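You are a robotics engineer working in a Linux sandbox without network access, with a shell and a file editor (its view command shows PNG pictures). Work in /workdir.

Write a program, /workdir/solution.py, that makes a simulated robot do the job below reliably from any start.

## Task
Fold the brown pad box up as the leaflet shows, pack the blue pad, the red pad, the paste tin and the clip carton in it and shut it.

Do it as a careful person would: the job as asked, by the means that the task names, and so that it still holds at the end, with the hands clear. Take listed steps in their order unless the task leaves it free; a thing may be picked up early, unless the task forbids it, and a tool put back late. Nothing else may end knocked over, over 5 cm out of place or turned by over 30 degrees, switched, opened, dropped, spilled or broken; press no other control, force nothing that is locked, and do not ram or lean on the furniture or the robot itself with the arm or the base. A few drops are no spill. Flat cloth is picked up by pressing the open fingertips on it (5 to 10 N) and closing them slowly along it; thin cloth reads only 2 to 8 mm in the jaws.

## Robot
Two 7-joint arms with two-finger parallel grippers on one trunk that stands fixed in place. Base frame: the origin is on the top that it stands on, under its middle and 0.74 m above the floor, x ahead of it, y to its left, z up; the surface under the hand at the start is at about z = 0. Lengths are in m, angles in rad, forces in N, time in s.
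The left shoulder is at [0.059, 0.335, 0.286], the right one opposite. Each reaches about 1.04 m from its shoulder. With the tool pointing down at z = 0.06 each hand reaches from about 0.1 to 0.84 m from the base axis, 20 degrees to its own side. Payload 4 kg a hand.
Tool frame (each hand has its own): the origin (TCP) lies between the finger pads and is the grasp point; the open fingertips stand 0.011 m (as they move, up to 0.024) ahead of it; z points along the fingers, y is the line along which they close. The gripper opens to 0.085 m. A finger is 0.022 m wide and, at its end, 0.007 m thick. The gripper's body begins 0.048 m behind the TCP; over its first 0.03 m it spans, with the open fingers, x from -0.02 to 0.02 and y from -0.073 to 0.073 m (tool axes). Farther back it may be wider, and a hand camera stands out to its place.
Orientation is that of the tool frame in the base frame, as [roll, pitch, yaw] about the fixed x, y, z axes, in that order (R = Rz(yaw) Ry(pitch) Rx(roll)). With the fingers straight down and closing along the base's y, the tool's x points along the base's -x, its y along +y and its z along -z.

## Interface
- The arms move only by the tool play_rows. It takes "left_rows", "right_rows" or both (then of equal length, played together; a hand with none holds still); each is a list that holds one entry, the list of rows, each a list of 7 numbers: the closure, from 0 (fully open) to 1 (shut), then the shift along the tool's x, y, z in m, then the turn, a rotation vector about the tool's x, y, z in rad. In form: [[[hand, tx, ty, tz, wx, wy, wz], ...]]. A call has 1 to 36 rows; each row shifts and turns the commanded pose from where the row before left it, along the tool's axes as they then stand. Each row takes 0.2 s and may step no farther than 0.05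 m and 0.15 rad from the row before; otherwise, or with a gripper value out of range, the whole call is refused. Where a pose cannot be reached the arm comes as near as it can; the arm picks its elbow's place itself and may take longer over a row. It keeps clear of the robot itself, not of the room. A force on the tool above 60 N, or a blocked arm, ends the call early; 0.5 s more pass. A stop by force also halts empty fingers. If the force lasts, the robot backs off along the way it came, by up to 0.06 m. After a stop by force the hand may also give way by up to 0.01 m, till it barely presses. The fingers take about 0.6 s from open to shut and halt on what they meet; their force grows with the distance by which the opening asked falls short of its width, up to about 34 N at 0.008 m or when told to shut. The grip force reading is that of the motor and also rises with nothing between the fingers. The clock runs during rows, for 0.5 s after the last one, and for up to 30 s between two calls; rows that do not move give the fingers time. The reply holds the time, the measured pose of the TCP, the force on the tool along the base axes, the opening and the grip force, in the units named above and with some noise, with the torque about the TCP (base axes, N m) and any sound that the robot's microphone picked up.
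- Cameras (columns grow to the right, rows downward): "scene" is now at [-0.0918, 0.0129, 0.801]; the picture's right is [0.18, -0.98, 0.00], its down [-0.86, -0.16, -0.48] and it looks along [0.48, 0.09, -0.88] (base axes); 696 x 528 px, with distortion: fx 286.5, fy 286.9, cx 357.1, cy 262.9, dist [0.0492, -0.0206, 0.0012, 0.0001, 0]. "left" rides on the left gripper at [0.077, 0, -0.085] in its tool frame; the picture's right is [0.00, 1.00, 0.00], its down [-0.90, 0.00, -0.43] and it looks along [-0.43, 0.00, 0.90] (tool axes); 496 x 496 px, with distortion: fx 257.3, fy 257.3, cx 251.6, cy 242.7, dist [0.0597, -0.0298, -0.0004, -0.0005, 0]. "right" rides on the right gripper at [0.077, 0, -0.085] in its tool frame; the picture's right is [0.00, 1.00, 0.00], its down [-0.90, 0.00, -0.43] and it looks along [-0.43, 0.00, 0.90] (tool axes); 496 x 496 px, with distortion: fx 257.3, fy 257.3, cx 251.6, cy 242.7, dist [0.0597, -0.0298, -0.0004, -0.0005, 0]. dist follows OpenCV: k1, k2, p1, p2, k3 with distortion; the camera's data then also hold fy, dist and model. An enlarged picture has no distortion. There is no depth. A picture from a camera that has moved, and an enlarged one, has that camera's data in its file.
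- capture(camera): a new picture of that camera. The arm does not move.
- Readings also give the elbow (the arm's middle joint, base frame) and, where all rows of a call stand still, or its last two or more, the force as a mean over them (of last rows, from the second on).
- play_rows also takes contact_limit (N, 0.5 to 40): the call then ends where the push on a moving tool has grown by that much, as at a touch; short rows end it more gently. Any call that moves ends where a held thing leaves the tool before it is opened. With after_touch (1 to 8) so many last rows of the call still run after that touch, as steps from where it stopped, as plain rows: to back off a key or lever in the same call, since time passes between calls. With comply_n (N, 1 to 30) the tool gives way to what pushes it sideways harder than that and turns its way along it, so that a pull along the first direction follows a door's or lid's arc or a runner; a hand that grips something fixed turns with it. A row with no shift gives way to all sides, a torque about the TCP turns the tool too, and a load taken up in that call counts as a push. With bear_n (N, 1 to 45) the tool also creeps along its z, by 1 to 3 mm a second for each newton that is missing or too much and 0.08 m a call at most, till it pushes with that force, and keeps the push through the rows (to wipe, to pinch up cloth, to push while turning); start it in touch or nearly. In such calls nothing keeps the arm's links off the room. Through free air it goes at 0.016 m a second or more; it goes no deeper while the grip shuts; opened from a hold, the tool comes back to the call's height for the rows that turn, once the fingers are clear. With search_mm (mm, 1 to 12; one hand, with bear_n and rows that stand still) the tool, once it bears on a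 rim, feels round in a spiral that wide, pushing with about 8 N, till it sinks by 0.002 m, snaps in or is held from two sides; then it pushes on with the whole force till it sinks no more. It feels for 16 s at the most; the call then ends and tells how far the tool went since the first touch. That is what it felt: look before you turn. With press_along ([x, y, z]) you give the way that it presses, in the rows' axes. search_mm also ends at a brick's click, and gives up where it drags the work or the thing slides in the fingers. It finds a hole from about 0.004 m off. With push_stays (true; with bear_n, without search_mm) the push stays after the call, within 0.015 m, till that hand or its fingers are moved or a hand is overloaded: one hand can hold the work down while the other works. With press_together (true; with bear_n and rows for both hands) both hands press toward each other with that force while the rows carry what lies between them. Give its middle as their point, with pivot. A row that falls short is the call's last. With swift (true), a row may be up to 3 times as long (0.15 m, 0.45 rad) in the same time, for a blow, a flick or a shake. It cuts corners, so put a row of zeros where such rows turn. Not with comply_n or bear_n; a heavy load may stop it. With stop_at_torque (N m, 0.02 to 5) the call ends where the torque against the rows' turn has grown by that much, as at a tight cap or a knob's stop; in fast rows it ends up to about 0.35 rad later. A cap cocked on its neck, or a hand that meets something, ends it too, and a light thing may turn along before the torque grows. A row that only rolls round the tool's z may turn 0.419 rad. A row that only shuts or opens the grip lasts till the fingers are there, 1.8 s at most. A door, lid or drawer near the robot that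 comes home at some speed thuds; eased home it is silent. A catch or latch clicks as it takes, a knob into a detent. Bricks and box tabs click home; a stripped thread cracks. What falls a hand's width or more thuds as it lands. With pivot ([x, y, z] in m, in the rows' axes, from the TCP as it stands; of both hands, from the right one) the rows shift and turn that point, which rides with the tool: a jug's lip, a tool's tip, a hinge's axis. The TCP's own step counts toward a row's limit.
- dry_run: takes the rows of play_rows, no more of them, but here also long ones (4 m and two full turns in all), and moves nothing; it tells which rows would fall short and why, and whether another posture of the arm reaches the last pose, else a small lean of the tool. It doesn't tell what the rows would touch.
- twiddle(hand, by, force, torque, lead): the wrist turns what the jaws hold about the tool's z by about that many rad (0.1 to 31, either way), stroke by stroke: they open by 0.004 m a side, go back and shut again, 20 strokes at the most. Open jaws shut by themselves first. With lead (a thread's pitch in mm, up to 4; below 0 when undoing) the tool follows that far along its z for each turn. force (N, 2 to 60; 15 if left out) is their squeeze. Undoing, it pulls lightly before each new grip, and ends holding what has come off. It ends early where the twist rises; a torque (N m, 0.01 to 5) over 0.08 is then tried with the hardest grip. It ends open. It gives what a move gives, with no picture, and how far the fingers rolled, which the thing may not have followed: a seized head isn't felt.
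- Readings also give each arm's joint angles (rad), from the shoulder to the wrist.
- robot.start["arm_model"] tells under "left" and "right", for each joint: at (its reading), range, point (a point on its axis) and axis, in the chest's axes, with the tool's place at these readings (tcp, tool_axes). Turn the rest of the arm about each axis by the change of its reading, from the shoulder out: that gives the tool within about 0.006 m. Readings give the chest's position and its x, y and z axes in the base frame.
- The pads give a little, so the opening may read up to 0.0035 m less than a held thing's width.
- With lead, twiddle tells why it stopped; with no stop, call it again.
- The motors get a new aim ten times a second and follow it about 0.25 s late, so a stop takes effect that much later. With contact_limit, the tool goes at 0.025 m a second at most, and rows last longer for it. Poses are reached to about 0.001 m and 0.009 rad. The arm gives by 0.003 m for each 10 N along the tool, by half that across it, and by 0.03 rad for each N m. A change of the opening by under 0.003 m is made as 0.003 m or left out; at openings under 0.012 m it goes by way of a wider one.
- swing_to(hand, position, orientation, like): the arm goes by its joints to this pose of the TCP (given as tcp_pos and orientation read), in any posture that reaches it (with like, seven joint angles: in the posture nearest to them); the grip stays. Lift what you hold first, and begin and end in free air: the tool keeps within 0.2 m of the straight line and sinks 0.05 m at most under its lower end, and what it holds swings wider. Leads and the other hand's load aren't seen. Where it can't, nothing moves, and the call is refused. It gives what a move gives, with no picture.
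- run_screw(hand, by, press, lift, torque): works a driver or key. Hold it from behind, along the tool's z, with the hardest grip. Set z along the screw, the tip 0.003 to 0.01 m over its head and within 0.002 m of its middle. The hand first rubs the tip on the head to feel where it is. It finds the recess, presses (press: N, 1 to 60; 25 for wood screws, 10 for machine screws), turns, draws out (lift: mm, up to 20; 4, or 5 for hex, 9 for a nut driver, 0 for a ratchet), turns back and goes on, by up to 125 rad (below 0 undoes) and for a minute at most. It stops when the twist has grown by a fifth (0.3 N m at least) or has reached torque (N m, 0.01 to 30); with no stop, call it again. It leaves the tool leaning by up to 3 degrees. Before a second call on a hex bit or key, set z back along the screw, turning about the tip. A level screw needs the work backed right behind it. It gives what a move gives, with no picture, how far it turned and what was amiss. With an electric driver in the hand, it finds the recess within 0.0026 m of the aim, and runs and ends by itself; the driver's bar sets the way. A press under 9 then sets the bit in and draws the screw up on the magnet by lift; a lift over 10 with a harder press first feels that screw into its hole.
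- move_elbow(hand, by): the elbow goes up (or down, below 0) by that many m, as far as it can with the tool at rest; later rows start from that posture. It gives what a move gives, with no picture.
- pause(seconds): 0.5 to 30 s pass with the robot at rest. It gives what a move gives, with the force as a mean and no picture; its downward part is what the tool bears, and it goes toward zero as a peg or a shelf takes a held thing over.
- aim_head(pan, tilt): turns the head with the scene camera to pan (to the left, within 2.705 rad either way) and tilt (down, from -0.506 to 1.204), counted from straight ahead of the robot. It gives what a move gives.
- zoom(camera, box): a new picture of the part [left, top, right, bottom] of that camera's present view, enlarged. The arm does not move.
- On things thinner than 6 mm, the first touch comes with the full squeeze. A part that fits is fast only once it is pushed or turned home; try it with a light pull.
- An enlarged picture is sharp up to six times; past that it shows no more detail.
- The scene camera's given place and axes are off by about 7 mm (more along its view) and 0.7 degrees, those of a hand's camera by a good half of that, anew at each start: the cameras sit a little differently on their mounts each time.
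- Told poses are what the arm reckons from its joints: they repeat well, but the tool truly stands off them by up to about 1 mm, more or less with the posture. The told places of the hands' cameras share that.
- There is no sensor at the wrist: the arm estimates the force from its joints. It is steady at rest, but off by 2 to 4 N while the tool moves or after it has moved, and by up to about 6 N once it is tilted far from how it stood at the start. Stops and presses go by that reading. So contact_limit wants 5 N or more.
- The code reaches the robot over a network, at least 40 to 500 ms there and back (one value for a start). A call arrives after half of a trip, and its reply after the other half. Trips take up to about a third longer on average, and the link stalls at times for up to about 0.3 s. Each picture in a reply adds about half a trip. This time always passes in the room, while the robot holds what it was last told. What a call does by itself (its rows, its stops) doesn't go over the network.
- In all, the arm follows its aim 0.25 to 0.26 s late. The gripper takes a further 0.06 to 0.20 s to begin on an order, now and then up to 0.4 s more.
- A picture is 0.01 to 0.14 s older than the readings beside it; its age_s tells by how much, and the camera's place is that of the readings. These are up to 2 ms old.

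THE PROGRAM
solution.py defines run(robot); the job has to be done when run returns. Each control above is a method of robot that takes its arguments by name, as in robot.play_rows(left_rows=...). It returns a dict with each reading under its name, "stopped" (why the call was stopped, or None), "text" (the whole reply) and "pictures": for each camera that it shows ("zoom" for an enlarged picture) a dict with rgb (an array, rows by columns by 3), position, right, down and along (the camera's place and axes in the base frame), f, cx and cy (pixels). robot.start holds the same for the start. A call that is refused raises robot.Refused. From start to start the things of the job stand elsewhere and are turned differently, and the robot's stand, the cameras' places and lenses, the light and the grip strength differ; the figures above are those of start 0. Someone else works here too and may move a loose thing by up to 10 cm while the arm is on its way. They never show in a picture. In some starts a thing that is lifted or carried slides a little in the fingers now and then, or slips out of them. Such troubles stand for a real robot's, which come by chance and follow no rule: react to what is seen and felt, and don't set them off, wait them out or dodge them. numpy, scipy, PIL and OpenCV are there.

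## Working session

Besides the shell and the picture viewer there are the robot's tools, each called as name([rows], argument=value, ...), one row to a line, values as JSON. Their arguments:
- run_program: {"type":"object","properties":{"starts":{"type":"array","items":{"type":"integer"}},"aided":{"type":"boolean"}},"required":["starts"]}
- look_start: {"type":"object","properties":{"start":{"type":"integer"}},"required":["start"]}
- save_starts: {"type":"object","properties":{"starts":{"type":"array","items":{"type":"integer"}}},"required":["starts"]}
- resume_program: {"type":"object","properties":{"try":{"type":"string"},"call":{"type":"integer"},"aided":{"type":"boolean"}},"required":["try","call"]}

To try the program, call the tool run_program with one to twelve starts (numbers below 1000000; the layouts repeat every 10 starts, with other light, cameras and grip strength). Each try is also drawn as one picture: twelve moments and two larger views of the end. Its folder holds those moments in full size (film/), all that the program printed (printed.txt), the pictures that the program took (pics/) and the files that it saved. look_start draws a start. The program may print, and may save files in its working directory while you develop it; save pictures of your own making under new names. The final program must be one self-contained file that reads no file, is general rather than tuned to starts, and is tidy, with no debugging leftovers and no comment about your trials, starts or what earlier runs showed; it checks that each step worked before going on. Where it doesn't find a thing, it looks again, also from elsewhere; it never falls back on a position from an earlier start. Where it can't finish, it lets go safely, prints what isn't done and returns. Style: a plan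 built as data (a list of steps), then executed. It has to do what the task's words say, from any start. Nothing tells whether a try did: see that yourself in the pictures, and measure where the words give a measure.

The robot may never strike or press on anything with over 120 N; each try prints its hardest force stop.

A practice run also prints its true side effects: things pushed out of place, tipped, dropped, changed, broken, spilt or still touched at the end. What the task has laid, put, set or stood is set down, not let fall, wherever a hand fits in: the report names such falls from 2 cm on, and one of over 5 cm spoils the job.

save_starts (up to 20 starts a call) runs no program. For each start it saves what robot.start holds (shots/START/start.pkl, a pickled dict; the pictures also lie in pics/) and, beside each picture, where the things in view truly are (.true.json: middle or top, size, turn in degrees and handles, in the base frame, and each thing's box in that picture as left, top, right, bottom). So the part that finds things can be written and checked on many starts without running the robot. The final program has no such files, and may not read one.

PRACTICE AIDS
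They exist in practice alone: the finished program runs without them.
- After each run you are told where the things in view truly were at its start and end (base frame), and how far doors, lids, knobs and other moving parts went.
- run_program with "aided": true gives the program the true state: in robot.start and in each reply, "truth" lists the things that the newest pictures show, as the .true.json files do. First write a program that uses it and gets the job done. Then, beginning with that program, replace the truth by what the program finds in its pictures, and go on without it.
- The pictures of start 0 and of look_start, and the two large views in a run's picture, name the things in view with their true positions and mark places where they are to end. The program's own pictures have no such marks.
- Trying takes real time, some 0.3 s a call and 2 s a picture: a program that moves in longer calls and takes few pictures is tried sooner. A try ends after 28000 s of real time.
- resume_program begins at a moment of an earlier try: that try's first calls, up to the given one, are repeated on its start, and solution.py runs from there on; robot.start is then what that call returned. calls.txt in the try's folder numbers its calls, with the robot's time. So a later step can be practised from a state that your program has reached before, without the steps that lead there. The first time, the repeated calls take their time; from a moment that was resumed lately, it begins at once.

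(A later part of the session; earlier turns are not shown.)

View /workdir/runs/068_start139/film.png

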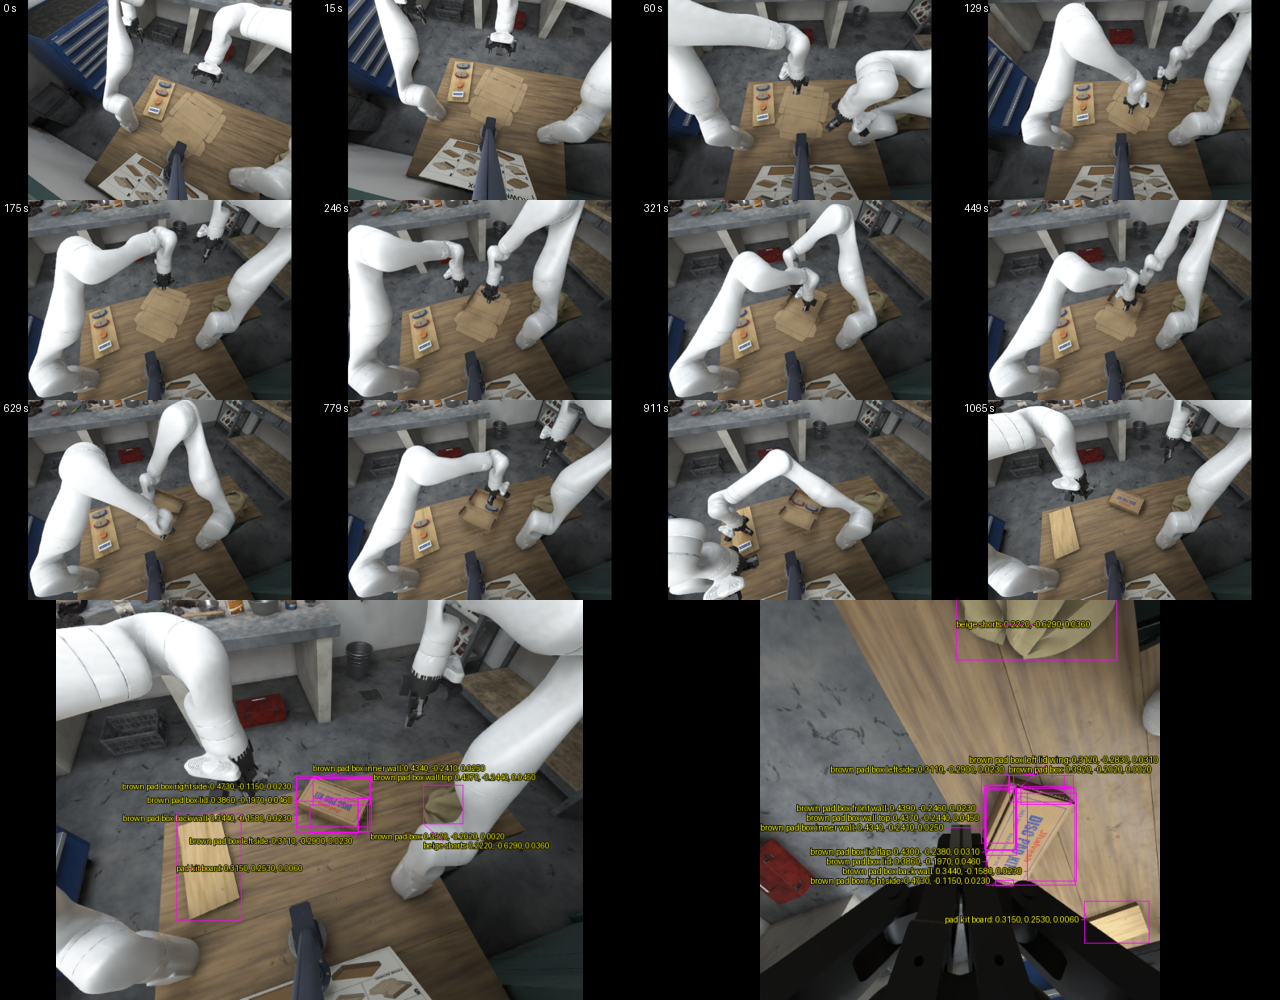

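```bash
cd /workdir; ls pics | head; ls runs/002_start6/pics runs/003_start8/pics | head -60; find . -iname "*leaf*" | head
```

```text
runs/002_start6/pics:
000_left.json
000_left.png
000_right.json
000_right.png
000_scene.json
000_scene.png
002_scene.json
002_scene.png
004_scene.json
004_scene.png
005_zoom.json
005_zoom.png
006_zoom.json
006_zoom.png
007_zoom.json
007_zoom.png

runs/003_start8/pics:
000_left.json
000_left.png
000_right.json
000_right.png
000_scene.json
000_scene.png
002_scene.json
002_scene.png
004_scene.json
004_scene.png
006_scene.json
006_scene.png
```

```bash
cd /workdir; python3 - <<'E'
from PIL import Image
ims=[Image.open(f'runs/002_start6/pics/00{k}_zoom.png').convert('RGB') for k in (5,6,7)]
print([i.size for i in ims])
W=sum(i.width for i in ims); H=max(i.height for i in ims)
o=Image.new('RGB',(W,H)); x=0
for i in ims: o.paste(i.rotate(180),(x,0)); x+=i.width
o.thumbnail((1800,900)); o.save('dev/leaflet_again.png')
E
```

```text
[(696, 524), (696, 524), (496, 496)]
```

View /workdir/dev/leaflet_again.png

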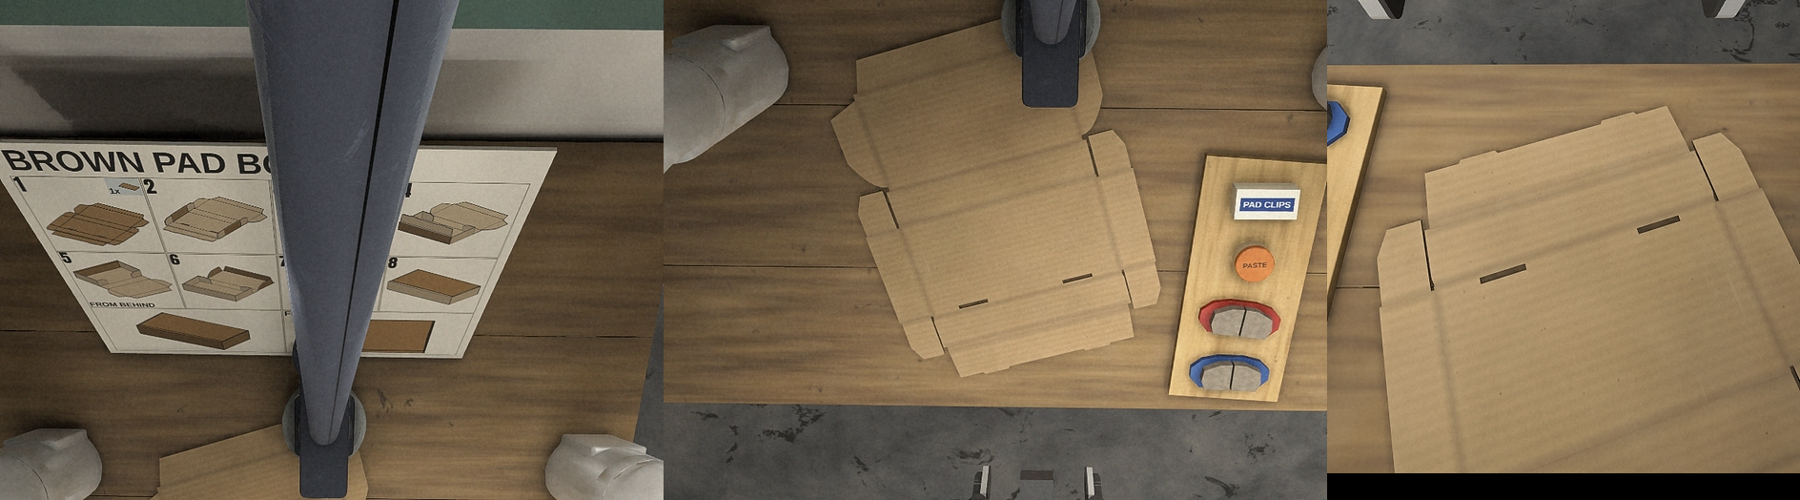

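```bash
cd /workdir; ls runs/00[2-9]_start*/pics/*zoom*.png | head -30; ls runs/068_start103/pics | grep png | head -30; ls /tmp/*.png dev/*.png 2>/dev/null | head -30
```

```text
runs/002_start6/pics/005_zoom.png
runs/002_start6/pics/006_zoom.png
runs/002_start6/pics/007_zoom.png
runs/004_start8/pics/002_zoom.png
runs/004_start8/pics/003_zoom.png
runs/004_start8/pics/004_zoom.png
runs/004_start8/pics/005_zoom.png
runs/004_start8/pics/006_zoom.png
runs/005_start4/pics/003_zoom.png
runs/005_start4/pics/004_zoom.png
runs/005_start4/pics/005_zoom.png
runs/005_start4/pics/006_zoom.png
runs/005_start4/pics/008_zoom.png
runs/009_start4/pics/032_zoom.png
000_left.png
000_right.png
000_scene.png
002_scene.png
004_scene.png
006_scene.png
008_scene.png
010_scene.png
012_scene.png
013_zoom.png
015_zoom.png
016_zoom.png
018_zoom.png
019_zoom.png
022_scene.png
029_left.png
034_left.png
037_zoom.png
049_left.png
050_right.png
051_zoom.png
063_left.png
064_right.png
065_zoom.png
072_left.png
073_right.png
074_zoom.png
085_left.png
086_right.png
087_zoom.png
/tmp/a.png
/tmp/m.png
/tmp/p.png
/tmp/place13.png
/tmp/place14.png
/tmp/q.png
dev/leaflet_again.png
dev/m.png
dev/scenes.png
```

```bash
cd /workdir; python3 - <<'E'
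from PIL import Image
ims=[Image.open(f'runs/004_start8/pics/00{k}_zoom.png').convert('RGB') for k in (2,3,4,5,6)]
print([i.size for i in ims])
o=Image.new('RGB',(696*3,528*2))
for n,i in enumerate(ims): o.paste(i,(696*(n%3),528*(n//3)))
o.thumbnail((1700,900)); o.save('dev/leaflet_again.png')
E
```

```text
[(696, 524), (696, 524), (696, 524), (696, 524), (696, 524)]
```

View /workdir/dev/leaflet_again.png

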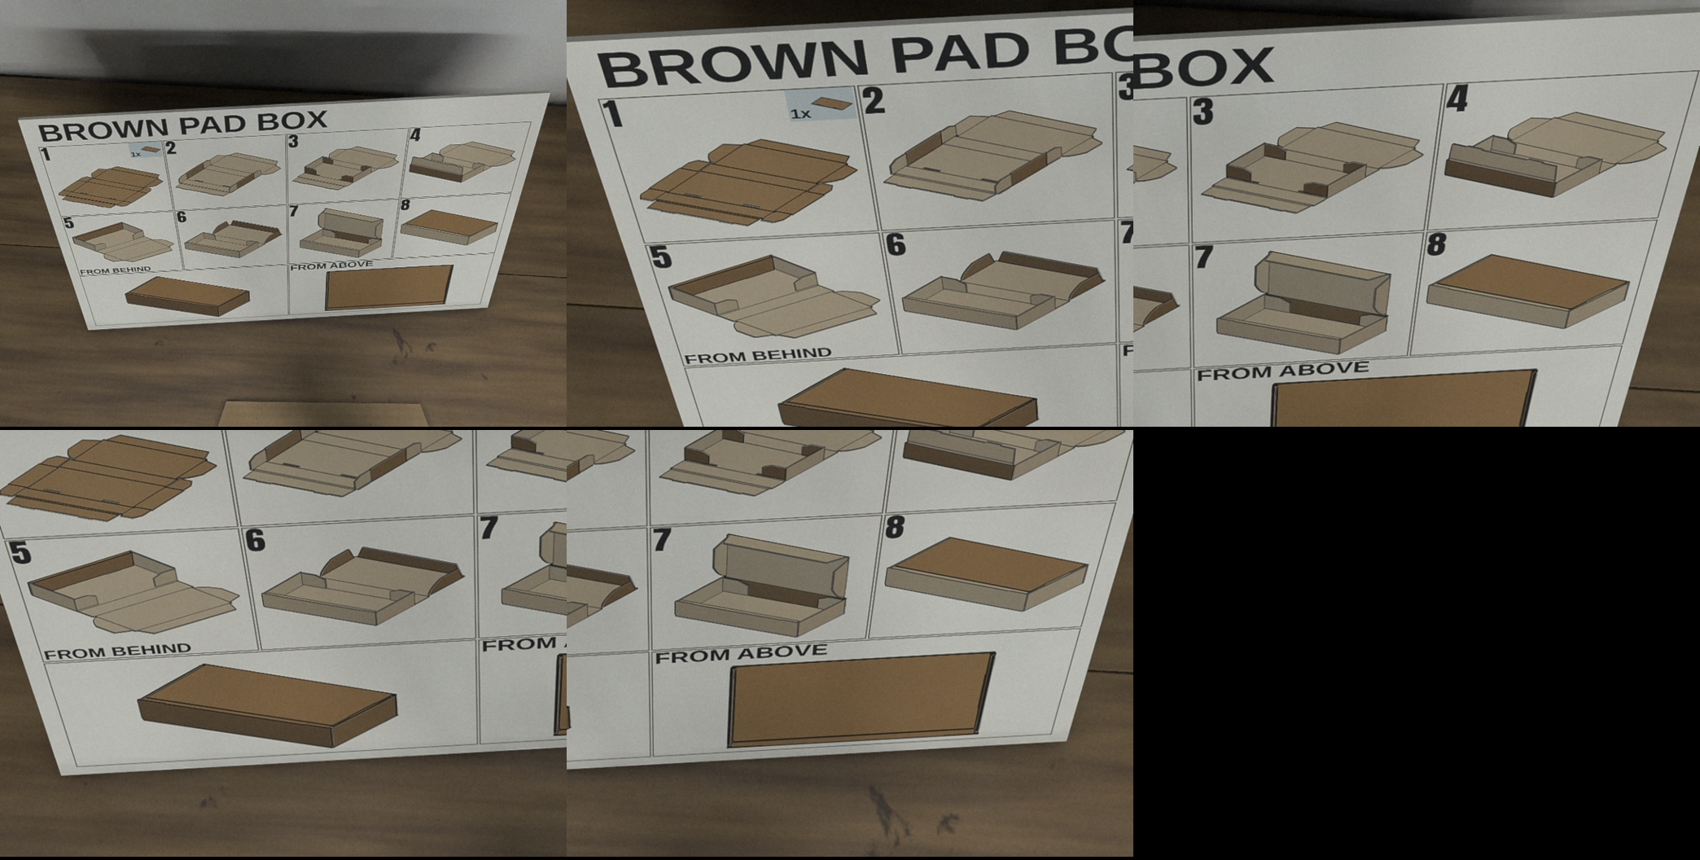

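```bash
cd /workdir; cat src/b_arm.py
```

```text
# ---------------------------------------------------------------- the robot's shape

FINGER_HALF_WIDTH, FINGER_THICKNESS, SHUT_REACH = 0.011, 0.0065, 0.024
FULL_OPENING = 0.085
Pose = namedtuple("Pose", "at axes opening")

# Capsules (end, end, radius) round the camera mast with its foot, bracket and head.
MAST = [((0, 0, 0.1), (-0.16, 0, 0.72), 0.04), ((0, 0, 0), (0, 0, 0.045), 0.048),
        ((-0.09, 0, 0.085), (0.058, 0, 0.085), 0.022), ((-0.16, 0, 0.8), (-0.16, 0, 0.84), 0.095)]
MAST = [(np.array(a, float), np.array(b, float), r) for a, b, r in MAST]


def closure(opening):
    return float(np.interp(opening, [0, 0.0211, 0.0419, 0.0643, 0.085], [1, 0.75, 0.5, 0.25, 0]))


def reach(opening):
    """How far the fingertips stand ahead of the TCP."""
    return np.sqrt(0.0572 ** 2 - (opening / 2 - 0.0063) ** 2) - 0.033


def hand_spheres(opening):
    """Centres (tool frame) and radii; the first FINGERTIPS of them may touch the work."""
    w, tip = opening / 2, reach(opening)
    rows = [(0, s * (w + y), tip - z, r) for y, z, r in ((0.002, 0.01, 0.01), (0.005, 0.028, 0.012)) for s in (1, -1)]
    rows += [(0, s * (w * 0.95 + 0.017), tip - 0.052, 0.017) for s in (1, -1)]
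    rows += [(0, s * (w * 0.25 + 0.04), -0.062, 0.022) for s in (1, -1)]
    rows += [(0, 0, -0.07, 0.025), (0, 0, -0.11, 0.04), (0.077, 0, -0.095, 0.025)]
    rows += [(0.055, s * 0.022, -0.165, 0.028) for s in (1, -1)]
    rows += [(0, 0, z, 0.045) for z in (-0.16, -0.21, -0.26, -0.31)]
    rows = np.array(rows)
    return rows[:, :3], rows[:, 3]


FINGERTIPS = 4
LINK_RADII = np.array([0.052] * 7 + [0.047] * 4)


class Arm:
    """Kinematics of one arm, for many postures at once."""

    def __init__(self, model, chest):
        self.readings = np.array(model["at"])
        self.axes = unit(model["axis"])
        self.points = np.array(model["point"]) + chest
        self.tcp = np.array(model["tcp"]) + chest
        self.tool = Rotation.from_matrix(np.array(model["tool_axes"]).T).as_matrix()
        self.low, self.high = np.array(model["range"]).T
        tcp, self.upright_tool, points, axes = self.forward(np.zeros(7))
        self.signs = np.sign(axes[:, 1] + axes[:, 2])
        self.shoulder = np.array([points[0, 0], points[0, 1], points[1, 2]])
        self.upper, self.fore, self.hand = np.diff([points[1, 2], points[3, 2], points[5, 2], tcp[2]])
        self.column = (self.shoulder * [1, 1, 0], self.shoulder, 0.07)

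    def forward(self, joints):
        rotation, shift = np.eye(3), np.zeros(joints.shape[:-1] + (3,))
        points, axes = [], []
        for j in range(7):
            points.append(rotation @ self.points[j] + shift)
            axes.append(rotation @ self.axes[j] + 0 * shift)
            rotation = rotation @ about(self.axes[j], joints[..., j] - self.readings[j])
            shift = points[-1] - rotation @ self.points[j]
        return rotation @ self.tcp + shift, rotation @ self.tool, np.stack(points, -2), np.stack(axes, -2)

    def elbow(self, wrist, swivel):
        """The elbow's place, swung out of the upright plane, and the room left in its bend."""
        span = norm(wrist - self.shoulder, axis=-1, keepdims=True)
        along = (wrist - self.shoulder) / span
        across = unit(np.cross(along, UP))
        cosine = (span ** 2 - self.upper ** 2 - self.fore ** 2) / (2 * self.upper * self.fore)
        bend = np.arccos(np.clip(cosine[..., 0], -1, 1))
        ahead = (span ** 2 + self.upper ** 2 - self.fore ** 2) / (2 * span)
        aside = np.sqrt(np.maximum(self.upper ** 2 - ahead ** 2, 1e-6))
        out = np.cross(across, along) * np.cos(swivel) + across * np.sin(swivel)
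        return self.shoulder + along * ahead + out * aside, np.minimum(bend - 0.4, self.high[3] - bend)

    def inverse(self, elbow, wrist, axes):
        """Joint angles for both ways of bending the wrist, stacked on a new first axis."""
        upper, fore = unit(elbow - self.shoulder), unit(wrist - elbow)
        hinge = unit(np.cross(upper, fore))
        q1 = np.arctan2(upper[..., 1], upper[..., 0])
        q2 = np.arccos(np.clip(upper[..., 2], -1, 1))
        side = np.stack([-np.sin(q1), np.cos(q1), 0 * q1], -1)
        q3 = np.arctan2((np.cross(side, hinge) * upper).sum(-1), (side * hinge).sum(-1))
        q4 = np.arccos(np.clip((upper * fore).sum(-1), -1, 1))
        rest = np.stack([np.cross(hinge, fore), hinge, fore], -2) @ axes @ self.upright_tool.T
        q5 = np.arctan2(rest[..., 1, 2], rest[..., 0, 2])
        q6 = np.arccos(np.clip(rest[..., 2, 2], -1, 1))
        q7 = np.arctan2(rest[..., 2, 1], -rest[..., 2, 0])
        both = [np.stack([q1, q2, q3, q4, q5 + flip, q6 * np.cos(flip), q7 + flip], -1) for flip in (0, np.pi)]
        return wrap(np.array(both) * self.signs)

    def links(self, elbow, wrist):
        """Sphere centres along the upper arm and the forearm."""
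        upper = [self.shoulder + (elbow - self.shoulder) * f for f in np.linspace(0.2, 1, 7)]
        fore = [elbow + (wrist - elbow) * f for f in (0.2, 0.4, 0.6, 0.8)]
        return np.stack(upper + fore, -2)

    def fence(self, centres):
        """How far spheres keep from the plane behind the mast, which an arm does not reach through."""
        x, y, z = np.moveaxis(centres, -1, 0)
        return np.hypot(y - 0.15 * self.shoulder[1], np.maximum(x + 0.26 * z, 0)).min(-1) - 0.03

    def spheres(self, joints, opening):
        tcp, axes, points, _ = self.forward(joints)
        offsets, radii = hand_spheres(opening)
        hand = tcp[..., None, :] + offsets @ np.swapaxes(axes, -1, -2)
        links = self.links(points[..., 3, :], points[..., 5, :])
        return np.concatenate([hand, links], -2), np.concatenate([radii, LINK_RADII])


# ---------------------------------------------------------------- the bench

CELL = 0.0125
CELLS = np.arange(-64, 64) * CELL
GROUND = np.stack(np.meshgrid(CELLS, CELLS, [0.0], indexing="ij"), -1)[:, :, 0]


def depth_in(mask):
    """How far each cell lies inside a mask; below zero outside it."""
    return (ndimage.distance_transform_edt(mask) - ndimage.distance_transform_edt(~mask)) * CELL


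class Bench:
    """Where the bench is clear, and how far a point in space is from whatever stands on or round it."""

    def __init__(self, wood, things, board):
        self.wood, self.things, self.board = wood, things, board
        self.footing, self.leeway, self.berth = depth_in(wood), -depth_in(things | board), -depth_in(things)
        heights = np.where(things, np.minimum(3 * depth_in(things), 0.25), 0.001 * ~wood)
        heights[board] = 0.03
        # Behind the robot the arms stay over the bench, for a wall may stand where it ends.
        sides = ConvexHull(GROUND[wood][:, :2]).equations
        rear = sides[sides[:, 0] < -0.3]
        heights[(GROUND[..., :2] @ rear[:, :2].T + rear[:, 2]).max(-1, initial=0) > 0] = 1.0
        self.field = ndimage.distance_transform_edt(heights[..., None] <= np.arange(30) * CELL) * CELL - CELL / 2

    @staticmethod
    def cells(points):
        index = np.rint((points - [CELLS[0], CELLS[0], 0]) / CELL).astype(int)
        return tuple(np.moveaxis(np.clip(index, 0, [len(CELLS) - 1, len(CELLS) - 1, 29]), -1, 0))

    def support(self, points):
        """How far each point lies inside the bench's edge."""
        return self.footing[self.cells(points)[:2]]

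    def margin(self, points):
        """How far each point lies from the things on the bench."""
        return self.leeway[self.cells(points)[:2]]

    def apart(self, points):
        """The same, but for the board."""
        return self.berth[self.cells(points)[:2]]

    def room(self, centres, radii):
        return (self.field[self.cells(centres)] - radii).min(-1)


# ---------------------------------------------------------------- choosing how to do a stroke

SWIVELS = rad(np.array([0, -20, 20, -40, 40, -60, 60, -80, 80]))
HOVER = 0.1
ENOUGH = 0.025
Option = namedtuple("Option", "penalty keys axes place")
Menu = namedtuple("Menu", "options at axes centres clear first", defaults=[0])
Way = namedtuple("Way", "hand option cost joints start centres")
HAND_RADII = hand_spheres(0)[1]
BODY_RADII = np.concatenate([HAND_RADII, LINK_RADII])


def hovering(pose, height=HOVER):
    """The pose raised so that the fingertips are at least that high."""
    tip = pose.at[2] + pose.axes[2, 2] * reach(pose.opening) - abs(pose.axes[2, 1]) * pose.opening / 2
    return pose._replace(at=pose.at + UP * max(height - tip, 0.0))


def tightness(clearance):
    return np.where(clearance < 0, np.inf, 3 * np.maximum(1 - clearance / ENOUGH, 0) ** 2)


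def to_capsules(centres, radii, capsules):
    return np.min([(to_segment(centres, a, b) - radii).min(-1) - r for a, b, r in capsules], 0)


def make_menu(options, obstacles=()):
    """The options in which the hand clears the bench and, at each key pose, (points, how many spheres may touch)."""
    at = np.array([[key.at for key in option.keys] for option in options])
    axes = np.array([[key.axes for key in option.keys] for option in options])
    shapes = np.array([hand_spheres(key.opening)[0] for key in options[0].keys])
    centres = at[:, :, None] + shapes @ np.swapaxes(axes, -1, -2)
    clear = (centres[..., 2] - HAND_RADII)[..., FINGERTIPS:].min((1, 2))
    for k, (points, first) in enumerate(obstacles):
        clear = np.minimum(clear, 2 * gap(centres[:, k, first:], HAND_RADII[first:], points, 0.002))
    kept = np.flatnonzero(clear > 0)
    return Menu([options[i] for i in kept], at[kept], axes[kept], centres[kept], clear[kept])


def placed(menu, box):
    """A menu that was made in the box's own frame, for the place where the box lies."""
    rotation, shift = box.frame()
    return menu._replace(at=menu.at @ rotation.T + shift, axes=rotation @ menu.axes,
                         centres=menu.centres @ rotation.T + shift)


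def ways(arms, hand, menu, bench, now=None, most=None, tried=()):
    """The options that this hand can carry out, each in its two best postures, the cheapest first."""
    if not menu:
        return []
    arm = arms[hand]
    fixed = MAST + [arms[OTHER[hand]].column]
    wrist = menu.at - menu.axes[..., 2] * arm.hand
    clear = np.minimum(menu.clear, to_capsules(menu.centres, HAND_RADII, fixed + [arm.column]).min(1))
    clear = np.min([clear, arm.fence(menu.centres).min(1),
                    bench.room(menu.centres[..., menu.first:, :], HAND_RADII[menu.first:]).min(1)], 0)
    alive = np.flatnonzero((clear > 0) & (arm.elbow(wrist, 0.0)[1].min(1) > 0.04))
    if not len(alive):
        return []
    wrist, axes = wrist[alive, None], menu.axes[alive, None]
    elbow, _ = arm.elbow(wrist, SWIVELS[:, None, None])
    links = arm.links(elbow, wrist)
    room = np.min([to_capsules(links, LINK_RADII, fixed), bench.room(links, LINK_RADII), arm.fence(links),
                   links[..., 2].min(-1) - 0.12], (0, -1))
    joints = arm.inverse(elbow, wrist, axes)
    joints[..., 1:, :] = joints[..., :1, :] + np.cumsum(wrap(np.diff(joints, axis=-2)), -2)
    margin = np.minimum(joints - arm.low, arm.high - joints).min((-1, -2))
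    cost = (np.array([menu.options[i].penalty for i in alive])[:, None] + 0.3 * np.abs(SWIVELS)
            + tightness(np.minimum(clear[alive, None], room))
            + np.where(margin < 0.04, np.inf, 1.5 * np.maximum(1 - margin / 0.3, 0) ** 2)
            + np.abs(np.diff(joints, axis=-2)).max((-1, -2), initial=0.8) - 0.8)
    if now is not None:
        cost = cost + 0.12 * np.abs(joints[..., 0, :] - now).max(-1)
    for way in tried:
        cost = cost + (way.hand == hand) * np.exp(-norm(joints[..., 0, :] - way.joints, axis=-1) ** 2 / 0.5)
    bend, cost = cost.argmin(0), cost.min(0)
    cost[cost > np.sort(cost, 1)[:, 1:2]] = np.inf
    order = np.argsort(cost, None)[:np.isfinite(cost).sum()]
    if most and len(order) > most:
        order = np.append(order[:(most + 1) // 2], order[np.linspace((most + 1) // 2, len(order) - 1, most // 2, dtype=int)])
    return [Way(hand, menu.options[alive[n]], cost[n, s], joints[bend[n, s], n, s, 0],
                Pose(menu.at[alive[n], 0], menu.axes[alive[n], 0], menu.options[alive[n]].keys[0].opening),
                np.concatenate([menu.centres[alive[n]], links[n, s]], -2))
            for n, s in zip(*np.unravel_index(order, cost.shape))]


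def pairs(workers, helpers, stroke, count=1):
    """The cheapest (cost, worker, helper) in which the two arms keep clear of each other."""
    found = []
    if not helpers:
        return found
    bodies = np.array([helper.centres for helper in helpers])
    costs = np.array([helper.cost for helper in helpers])
    spots = np.array([helper.option.place for helper in helpers])
    for worker in workers:
        total = costs + stroke.twist(worker.option.place, spots)
        limit = found[-1][0] - worker.cost if len(found) == count else np.inf
        for mine, theirs in stroke.meetings:
            near = np.flatnonzero(total < limit)
            swept = worker.centres[mine].reshape(-1, 3)
            room = gap(bodies[near, theirs], BODY_RADII, swept, np.resize(BODY_RADII, len(swept)))
            total[near] += tightness(room - 0.016)
        if total.min() < limit:
            found.append((worker.cost + total.min(), worker, helpers[total.argmin()]))
            found = sorted(found, key=lambda pair: pair[0])[:count]
    return found
```

```bash
cd /workdir; cat src/c_sight.py
```

```text
# ---------------------------------------------------------------- pictures

def sample(image, uv):
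    """The image's values at many points; zero outside it."""
    uv = np.asarray(uv, np.float32)
    rows = uv.reshape(-1, uv.shape[-2], 2)
    return cv2.remap(image, rows, None, cv2.INTER_LINEAR).reshape(uv.shape[:-1] + image.shape[2:])


def blur(image, sigma):
    return cv2.GaussianBlur(image.astype(np.float32), (0, 0), sigma)


def ramp(values, none, full):
    return np.clip((values - none) / (full - none), 0, 1)


CARD_TINT = np.array([0.17, 0.27])


class View:
    """One picture with its camera. The mount is the camera's error, as a turn and a shift in its own axes."""

    def __init__(self, picture, camera, mount, cast):
        self.picture, self.camera, self.mount, self.cast = picture, camera, mount, cast
        self.told_axes = Rotation.from_matrix(np.column_stack([picture[k] for k in ("right", "down", "along")])).as_matrix()
        self.told_at = np.array(picture["position"], float)
        self.focal = np.array([picture["f"], picture.get("fy", picture["f"])])
        self.centre = np.array([picture["cx"], picture["cy"]])
        self.lens = picture["dist"] if picture.get("dist") is not None else np.zeros(5)
        self.light = np.log(blur(picture["rgb"], 0.9) + 6)
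        soft = np.log(blur(picture["rgb"], 1.3) + 6)
        self.tint = soft[..., :2] - soft[..., 1:] - np.float32(cast)  # red over green, green over blue
        red, yellow = self.tint[..., 0], self.tint[..., 1]
        self.brown = (red + yellow > 0.2) & (red > 0.04) & (red < 0.45) & (yellow > 0.08)
        if camera in HANDS:
            rows, columns = np.indices(red.shape) / len(red)
            self.brown &= rows < 0.625 + 0.7 * np.maximum(np.abs(columns - 0.5) - 0.14, 0)  # below that is the gripper
        sharp = blur(np.log(picture["rgb"] + np.float32(6)), 0.6)  # keeps the narrow rims of the pads
        rosy, sallow = np.moveaxis(sharp[..., :2] - sharp[..., 1:] - np.float32(cast), -1, 0)
        blue = ramp(rosy + sallow, -0.12, -0.35)
        self.true_card = self.brown & (soft[..., 0] < 5.5)
        glare = (soft[..., 0] > 5.53) & (yellow > 0.12)  # red is overexposed there, so tints can only be compared
        palest = min(float(np.percentile(np.append(red[glare], 1), 25)), 0.13)
        self.colours = {"blue": blue, "red": ramp(rosy - sallow, 0.2, 0.4) * ramp(rosy, 0.25, 0.4),
                        "orange": ramp(red - yellow / 2, 0.1, 0.16) * ramp(red - yellow, 0.32, 0.18),
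                        "glaring orange": glare * ramp(red - palest, 0.04, 0.1) * ramp(red - yellow, 0.32, 0.18),
                        "plain": ramp(red + yellow, 0.39, 0.28) * (1 - blue)}
        grey = self.light.mean(-1)
        slope = np.dstack([cv2.Sobel(grey, cv2.CV_32F, *d, scale=0.125) for d in ((1, 0), (0, 1))])
        usable = cv2.erode(self.brown.astype(np.uint8), np.ones((5, 5), np.uint8), borderValue=0)
        self.slope = np.dstack([slope, usable.astype(np.float32)])

    def pose(self, mount=None):
        mount = self.mount if mount is None else mount
        return self.told_at + self.told_axes @ mount[3:], self.told_axes @ Rotation.from_rotvec(mount[:3]).as_matrix()

    def project(self, points, mount=None):
        at, axes = self.pose(mount)
        local = (points - at) @ axes
        x, y = np.moveaxis(local[..., :2] / np.maximum(local[..., 2:], 1e-3), -1, 0)
        k1, k2, p1, p2, k3 = self.lens
        r = np.minimum(x * x + y * y, 2.6)
        swell = 1 + r * (k1 + r * (k2 + r * k3))
        bent = [x * swell + 2 * p1 * x * y + p2 * (r + 2 * x * x), y * swell + p1 * (r + 2 * y * y) + 2 * p2 * x * y]
        return np.clip(np.stack(bent, -1) * self.focal + self.centre, -5000, 5000)

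    def shows(self, points):
        uv = self.project(points)
        return ((uv > 1) & (uv < np.array(self.light.shape[1::-1]) - 2)).all(-1)

    def behind(self, points, centres, radii):
        """Which points these spheres hide."""
        eye = self.pose()[0]
        away = norm(centres - eye, axis=1)
        return (unit(points - eye) @ unit(centres - eye).T > np.sqrt(np.maximum(1 - (radii / away) ** 2, 0))).any(-1)

    def edge(self, uv, normals):
        """How clearly an edge runs square to each normal, from 0 to 1, and whether the spot can be judged."""
        found = sample(self.slope, uv)
        across = (found[..., :2] * normals).sum(-1) ** 2
        power = np.maximum(across - 3 * ((found[..., :2] ** 2).sum(-1) - across), 0)
        usable = found[..., 2] > 0.99
        return usable * power / (power + 0.02 ** 2), usable


# ---------------------------------------------------------------- finding the box by its edges

def panel_edges(name):
    """Points along a panel's cut edges and its own crease, on both faces: (point, direction, outward normal, on the crease)."""
    panel = PANELS[name]
    corners = np.array(panel.outline, float)
    lines = [(a, b, corners.mean(0)) for a, b in zip(corners, np.roll(corners, -1, 0))]
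    if name == "base":
        lines += [(np.array([v, s * 0.047]), np.array([v, s * 0.0835]), np.array([2 * v - 0.057, s * 0.065]))
                  for v in (0.055, 0.0595) for s in (1, -1)]
    rows = []
    for a, b, inside in lines:
        along = unit(b - a)
        out = np.array([along[1], -along[0]])
        out *= np.sign((a - inside) @ out)
        creases = [other for other, p in PANELS.items() if name in (other, p.parent) and p.parent
                   and abs(along @ p.out) < 0.01 and abs((a - p.hinge) @ p.out) < 0.001]
        if creases and creases != [name]:
            continue
        count = max(1, int(norm(b - a) / 0.009))
        for f, z in itertools.product((np.arange(count) + 0.5) / count, (0, CARD)):
            point = a + (b - a) * f
            if name == "inner" and point[0] > 0.154 and 0.047 < abs(point[1]) < 0.0835:
                point = point + [0.003, 0]
            rows.append((*point, z, *along, 0, *out, 0, len(creases)))
    return np.array(rows)


EDGES = {name: panel_edges(name) for name in PANELS}


def lineage(name):
    """A panel and those that carry it."""
    return [name] + lineage(PANELS[name].parent) if name else []


HULLS = {name: ConvexHull(panel.outline) for name, panel in PANELS.items()}
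CARRIES = {name: np.array([name in lineage(other) for other in PANELS]) for name in PANELS}


def visible_edges(box, eye, names=PANELS):
    """Points on the edges of these panels that the box does not hide from the eye, their directions and their panels."""
    frames = {name: box.frame(name) for name in PANELS}
    points, directions, owners = [], [], []
    for name in names:
        rows, (rotation, shift), fold = EDGES[name], frames[name], rad(box.folds[name])
        sight = (eye - shift) @ rotation - rows[:, :3]
        face, edge = sight[:, 2] * (rows[:, 2] - CARD / 2) > 0, (sight * rows[:, 6:9]).sum(1)
        parent = (sight[:, 2] * np.cos(fold) - edge * np.sin(fold)) * (rows[:, 2] - CARD / 2) > 0
        crease = np.where((rows[:, 2] > 0) == (fold > 0), face & parent, face | parent) & (abs(fold) > 0.5)
        rows = rows[np.where(rows[:, 9], crease, face | (edge > 0))]
        mitre = rows[:, 6:9] * rows[:, 9:] * (CARD / 2 - rows[:, 2:3]) * np.tan(fold / 2)
        points.append((rows[:, :3] + mitre) @ rotation.T + shift)
        directions.append(rows[:, 3:6] @ rotation.T)
        owners += [list(PANELS).index(name)] * len(rows)
    points, directions = np.vstack(points), np.vstack(directions)
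    seen = np.ones(len(points), bool)
    for name, (rotation, shift) in frames.items():
        local, far = (points - shift) @ rotation, (eye - shift) @ rotation
        height, top = local[:, 2] - CARD / 2, far[2] - CARD / 2
        crossing = local[:, :2] + (far[:2] - local[:, :2]) * (height / (height - top))[:, None]
        seen &= ~((height * np.sign(top) < -0.0021) & (outside_by(HULLS[name], crossing) < 0))
    return points[seen], directions[seen], np.array(owners, int)[seen]


def traced(view, points, directions, offsets):
    """For edge points: their pixels, the step in the picture per metre across the edge, and what is seen that far across."""
    uv = view.project(points)
    normals = unit(view.project(points + 0.001 * directions) - uv)[:, ::-1] * [1, -1]
    across = normals * view.focal[0] / norm(points - view.pose()[0], axis=1, keepdims=True)
    return uv, across, *view.edge(uv[:, None] + across[:, None] * np.array(offsets)[:, None], normals[:, None])


def agreement(box, views, names=PANELS, play=0.0007):
    """How much of these panels' edges the pictures show: the sum of their clarity, and how many were judged."""
    total = np.zeros(2)
    for view in views:
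        points, directions, _ = visible_edges(box, view.pose()[0], names)
        if len(points):
            *_, clarity, usable = traced(view, points, directions, (-play, 0, play))
            total += (clarity.max(1) * usable[:, 1]).sum(), usable[:, 1].sum()
    return total


def evidence(box, views, names=PANELS, play=0.0007):
    """Edges that are seen, less those that should be and are not."""
    return agreement(box, views, names, play) @ [2, -1]


OFFSETS = np.arange(-28, 29) * 0.0005
MOUNT_PLAY = [0.01, 0.01, 0.01, 0.005, 0.005, 0.01]


def align(box, views, firm=(), spreads=(0.004, 0.002, 0.001), cameras=()):
    """The box moved and bent till its edges lie on those in the pictures; the cameras' mounts may be fitted too."""
    bent = [name for name in PANELS if abs(box.folds[name]) > 8 and name not in firm]
    slack = np.array([0.02, 0.02, 0.1] + [0.03] * len(bent) + MOUNT_PLAY * len(cameras))
    mounts = {view.camera: view.mount for view in views}
    before = np.concatenate([np.zeros(3 + len(bent))] + [mounts[camera] for camera in cameras])
    for spread in spreads:
        profiles, slopes = [], []
        for view in views:
            points, directions, owners = visible_edges(box, view.pose()[0])
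            uv, across, clarity, usable = traced(view, points, directions, OFFSETS)
            moves = [AHEAD, LEFT, np.cross(UP, points - box.at(0, 0))]
            moves += [np.cross(np.cross(box.way(*PANELS[name].out, 0, name), box.way(0, 0, 1, name)),
                               points - box.at(*PANELS[name].hinge, CARD / 2, name)) * CARRIES[name][owners, None] for name in bent]
            moved = [view.project(points + 1e-4 * move) for move in moves]
            moved += [view.project(points, view.mount + 1e-4 * step) if camera == view.camera else uv
                      for camera in cameras for step in np.eye(6)]
            kept = usable[:, np.abs(OFFSETS) <= 2 * spread].all(1)
            profiles.append(clarity[kept])
            slopes.append((((np.array(moved) - uv) * across).sum(-1) / ((across ** 2).sum(-1) + 1) / 1e-4).T[kept])
        profiles, slopes = np.vstack(profiles), np.vstack(slopes)
        change = np.zeros(len(slack))
        for _ in range(25):
            weights = profiles * np.exp(-0.5 * ((OFFSETS - (slopes @ change)[:, None]) / spread) ** 2) * 0.0002 / spread ** 3
            change = np.linalg.solve(slopes.T @ (slopes * weights.sum(1)[:, None]) + np.diag(slack ** -2.0),
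                                     slopes.T @ (weights @ OFFSETS) - before / slack ** 2)
        before = before + change
        box = box.moved(box.place + change[:3]).folded({name: box.folds[name] + np.rad2deg(step) for name, step in zip(bent, change[3:])})
        for camera, step in zip(cameras, change[3 + len(bent):].reshape(-1, 6)):
            mounts[camera] += step
    return box


def unfolded(box, views, names):
    """The box with each of these creases in turn set to the angle that the pictures bear out best."""
    carried = [other for other in PANELS if set(names) & set(lineage(other))]
    for name in names * min(len(names), 2):
        angles = box.folds[name] + np.arange(-120, 121, 4)
        trials = [box.folded({name: angle}) for angle in angles if -45 * (name.endswith(("ear", "tuck"))) - 8 < angle < 112]
        box = max(trials, key=lambda trial: evidence(trial, views, carried, 0.0014) - 0.08 * abs(trial.folds[name] - box.folds[name]))
    return box


def search(box, views, middle, radius, headings):
    """The box at the likeliest places within a radius of the middle, the best first."""
    step, half = 0.004, 70
    count = int(radius / step) + half
    ticks = np.arange(-count, count + 1) * step
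    ground = np.stack(np.meshgrid(middle[0] + ticks, middle[1] + ticks, [CARD], indexing="ij"), -1)[:, :, 0]
    field, cover = 0, 0
    for view in views:
        uv = view.project(ground)
        fine = view.focal[0] * step / view.pose()[0][2]
        grey = sample(blur(view.light.mean(-1), 0.4 * fine), uv)
        usable = cv2.erode(np.uint8(sample(view.slope[..., 2].copy(), uv) > 0.99), np.ones((3, 3), np.uint8))
        slope = cv2.Sobel(grey, cv2.CV_32F, 0, 1, scale=0.125) + 1j * cv2.Sobel(grey, cv2.CV_32F, 1, 0, scale=0.125)
        field, cover = field + usable * slope ** 2 / (np.abs(slope) ** 2 + 0.025 ** 2), cover + usable
    field = field / np.maximum(cover, 1)
    spectrum = fft.fft2(ndimage.gaussian_filter(field, 0.7), [fft.next_fast_len(len(ticks))] * 2)
    eye, found = views[0].pose()[0], []
    for heading in headings:
        trial = box.moved([*middle[:2], heading])
        points, directions, _ = visible_edges(trial, eye)
        ends = [(eye + (p - eye) * ((eye[2] - CARD) / (eye[2] - p[:, 2]))[:, None])[:, :2] for p in (points, points + 0.001 * directions)]
        along = unit(ends[1] - ends[0]) @ [1, 1j]
        pattern = np.zeros(spectrum.shape, complex)
        np.add.at(pattern, tuple(np.rint((ends[0] - middle[:2]) / step).astype(int).T), -along ** 2)
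        scores = fft.ifft2(spectrum * fft.fft2(pattern).conj()).real[half:len(ticks) - half, half:len(ticks) - half]
        i, j = np.unravel_index(scores.argmax(), scores.shape)
        found.append((scores[i, j], trial.moved([*ground[i + half, j + half, :2], heading])))
    return [trial for _, trial in sorted(found, key=lambda pair: -pair[0])]


def clearness(box, views):
    """The share of the box's edges that the pictures bear out; low too where little of it is in view."""
    seen, judged = agreement(box, views)
    return seen / (judged + 30)


def track(box, views, firm):
    """The box where the pictures show it, at its last place or some way off."""
    fits = [align(box, views, firm)]
    if clearness(fits[0], views) < 0.74:
        overhead = [view for view in views if view.camera == "scene"] or views
        trials = search(box, overhead, box.place, 0.13, box.place[2] + rad(np.arange(-45, 46, 3)))
        fits += [align(trial, views, firm) for trial in trials[:3]]
    return max(fits, key=lambda fit: evidence(fit, views))


def discover(box, views, firm):
    """The box at the likeliest place on the whole bench."""
    fits = [(align(trial, [view], firm), view) for view in views
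            for trial in search(box, [view], np.zeros(3), 0.55, rad(np.arange(0, 360, 3)))[:4]]
    return max(fits, key=lambda pair: evidence(pair[0], pair[1:]))[0]


def reconcile(box, views):
    """The box, with the cameras' mounts set so that the places agree where each picture alone shows it."""
    mounts, marks = {view.camera: view.mount for view in views}, []
    for view in views:
        if view.shows(box.points()).mean() > 0.25:
            fit = track(box, [view], ())
            points = fit.points()[view.shows(fit.points())][::12]
            if clearness(fit, [view]) > 0.5:
                marks.append((view, fit.local(points), view.project(points)))

    def misfit(guess):
        trials = dict(zip(mounts, guess[3:].reshape(-1, 6)))
        pixels = [(view.project(scattered(points, box.place + guess[:3]), trials[view.camera]) - uv).ravel() * 150 / view.focal[0]
                  for view, points, uv in marks]
        return np.concatenate([*pixels, guess[:3], guess[3:] / np.tile(MOUNT_PLAY, len(mounts))])

    guess = least_squares(misfit, np.zeros(3 + 6 * len(mounts)), x_scale=0.01, loss="soft_l1").x
    for mount, fitted in zip(mounts.values(), guess[3:].reshape(-1, 6)):
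        mount[:] = fitted
    return box.moved(box.place + guess[:3])


# ---------------------------------------------------------------- finding the things by their colours

Thing = namedtuple("Thing", "at heading")  # the middle of its underside, and the direction of its length
ANYWHERE = Thing(np.zeros(3), 0.0)


def at_height(thing, z):
    return thing._replace(at=np.append(thing.at[:2], z))


def symmetric(*corners):
    """The convex outline that has these corners and their mirror images."""
    return ConvexHull([(a * x, b * y) for x, y in corners for a in (1, -1) for b in (1, -1)])


def patch(outline, z, inside, round_about):
    """Points in and just round a level outline at a height, with their weights."""
    points = np.array(list(itertools.product(np.arange(-19.5, 20) * 0.003, np.arange(-9.5, 10) * 0.003)))
    points += np.random.default_rng(0).uniform(-0.001, 0.001, points.shape)
    outside = outside_by(outline, points)
    rows = np.column_stack([points, np.full(len(points), z), np.where(outside < 0, inside, round_about * (outside < 0.005))])
    return rows[rows[:, 3] != 0]


PLATE, LINING = symmetric((0.049, 0.007), (0.036, 0.02), (0.017, 0.0225)), symmetric((0.0365, 0), (0.034, 0.013), (0.015, 0.018))
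DISC = symmetric(*[0.022 * level(a)[:2] for a in np.linspace(0, np.pi / 2, 6)])
CARTON, LABEL = symmetric((0.035, 0.018)), symmetric((0.03, 0.008))


def pad_looks(colour):
    """A pad is a coloured plate with a plain lining on it; it may also lie face down."""
    return [[(colour, np.vstack([patch(PLATE, 0.005, 1, -1), patch(LINING, 0.018, -1, 0)]) * [1, 1, 1, 1 / 150]),
             ("plain", patch(LINING, 0.018, 1 / 250, -0.5 / 250))], [(colour, patch(PLATE, 0.018, 1 / 450, -1 / 200))]]


OUTLINES = {"blue pad": PLATE, "red pad": PLATE, "paste tin": DISC, "clip carton": CARTON}
LOOKS = {  # for each way that a thing may lie: (colour, weighted points), all of which have to fit
    "blue pad": pad_looks("blue"), "red pad": pad_looks("red"),
    "paste tin": [[("orange", patch(DISC, 0.022, 1 / 165, -1 / 165))], [("glaring orange", patch(DISC, 0.022, 1 / 150, -1 / 85))]],
    "clip carton": [[("blue", patch(LABEL, 0.022, 1 / 85, -1 / 85)),
                     ("plain", np.vstack([patch(CARTON, 0.022, 1 / 170, -0.5 / 170), patch(LABEL, 0.022, -1 / 170, 0)]))]],
}

CLOSE_UP = 0.45  # the likeness to ask for where a thing is partly hidden or its height is in doubt


def likeness(look, view, places, thinning=1):
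    """How well a thing fits the picture at each (x, y, height, heading), up to about 1."""
    parts = []
    for colour, rows in look:
        points = rows[::thinning, :3] @ np.swapaxes(about(UP, places[:, 3]), 1, 2) + places[:, None, :3]
        parts.append(np.clip(sample(view.colours[colour], view.project(points)) @ rows[::thinning, 3] * thinning, 0, None))
    return np.prod(parts, 0) ** (1 / len(parts))


def best_fit(look, view, place, step, count, angles, thinning=1):
    """(likeness, place) for the best of a grid of places round one."""
    ticks = np.arange(-count, count + 1) * step
    trials = place + np.array(list(itertools.product(ticks, ticks, [0], angles)))
    scores = likeness(look, view, trials, thinning)
    return scores.max(), trials[scores.argmax()]


def recognise(name, views, expected, radius, bench):
    """(likeness, thing) for the fits on the bench, within a radius of the expected place and at its height, the best first."""
    x, y, z = expected.at
    ticks = np.arange(-radius - 0.05, radius + 0.05, 0.005)
    ground = np.stack(np.meshgrid(x + ticks, y + ticks, [z + 0.015], indexing="ij"), -1)[:, :, 0]
    found = []
    for view, look in itertools.product(views, LOOKS[name]):
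        dense = blur(sample(view.colours[look[0][0]], view.project(ground)), 4)
        peaks = (dense == ndimage.maximum_filter(dense, 7)) & (dense > 0.02) & (bench.support(ground) > -0.1)
        rough = [best_fit(look, view, np.array([*seed[:2], z, 0]), 0.0065, 6, np.arange(9) * np.pi / 9, 5)
                 for seed in ground[peaks][np.argsort(np.abs(dense[peaks] - 0.25))[:20]]]
        for score, place in rough + [best_fit(look, view, np.array([x, y, z, expected.heading]), 0.003, 3, [0])]:
            for step in (0.003, 0.0015, 0.0006) if score > 0.2 else ():
                score, place = best_fit(look, view, place, step, 2, np.arange(-2, 3) * step * 35)
            if norm(place[:2] - [x, y]) < radius and bench.support(place[:3]) > -0.1:
                found.append((score, Thing(place[:3], place[3])))
    return sorted(found, key=lambda pair: -pair[0])


def board_under(things):
    """The cells of the board on which the things lie in a row."""
    spots = np.array([thing.at[:2] for thing in things])
    axes = np.linalg.svd(spots - spots.mean(0))[2]
    return (np.abs((GROUND[..., :2] - spots.mean(0)) @ axes.T) < [0.17, 0.075]).all(-1)


# ---------------------------------------------------------------- finding the bench

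def opened(mask, cells):
    return cv2.morphologyEx(np.uint8(mask), cv2.MORPH_OPEN, cv2.getStructuringElement(cv2.MORPH_ELLIPSE, (cells, cells))) > 0


def survey(views, body, board):
    """The bench from pictures all round: its wood, and what stands on it. The robot's body is a set of spheres."""
    votes, count = np.zeros(GROUND.shape[:2] + (2,)), np.zeros(GROUND.shape[:2])
    for view in views:
        uv = view.project(GROUND)
        seen = view.shows(GROUND) & ~view.behind(GROUND, *body)
        tint, light = sample(blur(view.tint, 1.5), uv), sample(view.light, uv).mean(-1)
        near = seen & (sample(np.uint8(view.brown), uv) > 0) & (norm(GROUND, axis=-1) < 0.45)
        red, yellow = np.moveaxis(tint - np.median(tint[near], 0), -1, 0)
        coloured = red + yellow > -0.16
        wood = coloured & (np.abs(red - 0.7 * yellow) < 0.06)
        floor = ~coloured & (light < np.median(light[near]) - 0.45)
        votes[seen] += np.dstack([wood, floor])[seen]
        count += seen
    nearest = tuple(ndimage.distance_transform_edt(count == 0, return_distances=False, return_indices=True))
    wood, floor = np.moveaxis(votes[nearest] > 0.5 * count[nearest][..., None], -1, 0)
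    labels, _ = ndimage.label(opened(wood | board, 5))
    wood = labels == np.bincount(labels[labels > 0]).argmax()
    wood = ~opened(~wood, 4)
    within = outside_by(ConvexHull(GROUND[wood][:, :2]), GROUND) < 0
    things = opened(within & ~wood & ~opened(floor, 5), 5)
    return Bench(wood, ndimage.binary_dilation(things, iterations=2, mask=~wood), board)


CAMERAS = (*HANDS, "scene")


class Eyes:
    """The three cameras, with what is known of their errors."""

    def __init__(self, rig):
        self.rig, self.scene = rig, None
        self.mounts = {camera: np.zeros(6) for camera in CAMERAS}
        self.casts = {camera: np.zeros(2) for camera in CAMERAS}

    def read(self, picture, camera):
        return View(picture, camera, self.mounts[camera], self.casts[camera])

    def view(self, camera):
        return self.read(self.rig.call("capture", camera=camera)["pictures"][camera], camera)

    def aim(self, pan, tilt):
        self.rig.call("aim_head", pan=float(np.clip(pan, -2.7, 2.7)), tilt=float(min(tilt, 1.2)))
        self.scene = self.view("scene")
        return self.scene

    def face(self, point):
        away = point - MAST[-1][0]
        return self.aim(np.arctan2(away[1], away[0]), np.arctan2(-away[2], norm(away[:2])))

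    def panorama(self, offset=0.0):
        return [self.aim(pan + offset, 1.2) for pan in (2.2, 1.2, -2.4, -1.6, -0.8, 0.2)]

    def closeup(self, points):
        """An enlarged picture of the part of the scene that holds these points."""
        if not self.scene.shows(points).all():
            self.face(points.mean(0))
        uv = self.scene.project(points)
        middle, half = (uv.min(0) + uv.max(0)) / 2, np.ptp(uv, axis=0).max() / 2 + 16
        box = np.clip([middle - half, middle + half], 0, self.scene.light.shape[1::-1]).astype(int)
        return self.read(self.rig.call("zoom", camera="scene", box=box.ravel().tolist())["pictures"]["zoom"], "scene")

    def look(self, points, cameras):
        return [self.closeup(points) if camera == "scene" else self.view(camera) for camera in cameras]

    def learn(self, box, views):
        """Fit the cameras' mounts and colour casts to pictures of the box; gives the box, or None if they do not agree."""
        before = {view.camera: view.mount.copy() for view in views}
        box = align(reconcile(box, views), views, (), (0.004, 0.003, 0.002, 0.001, 0.001), list(before))
        shares = [seen / judged for seen, judged in (agreement(box, [view]) for view in views) if judged > 60]
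        print('  learn', np.round(shares, 2), '%.2f' % clearness(box, views))  #D
        if min(shares, default=0) < 0.4:
            for camera, mount in before.items():
                self.mounts[camera][:] = mount
            return None
        for camera in before:
            spots = [(view, view.project(box.points())) for view in views if view.camera == camera]
            tints = np.vstack([sample(view.tint, uv)[sample(np.uint8(view.true_card), uv) > 0] + view.cast for view, uv in spots])
            if len(tints) > 50:
                self.casts[camera] = np.median(tints, 0) - CARD_TINT
        return box
```

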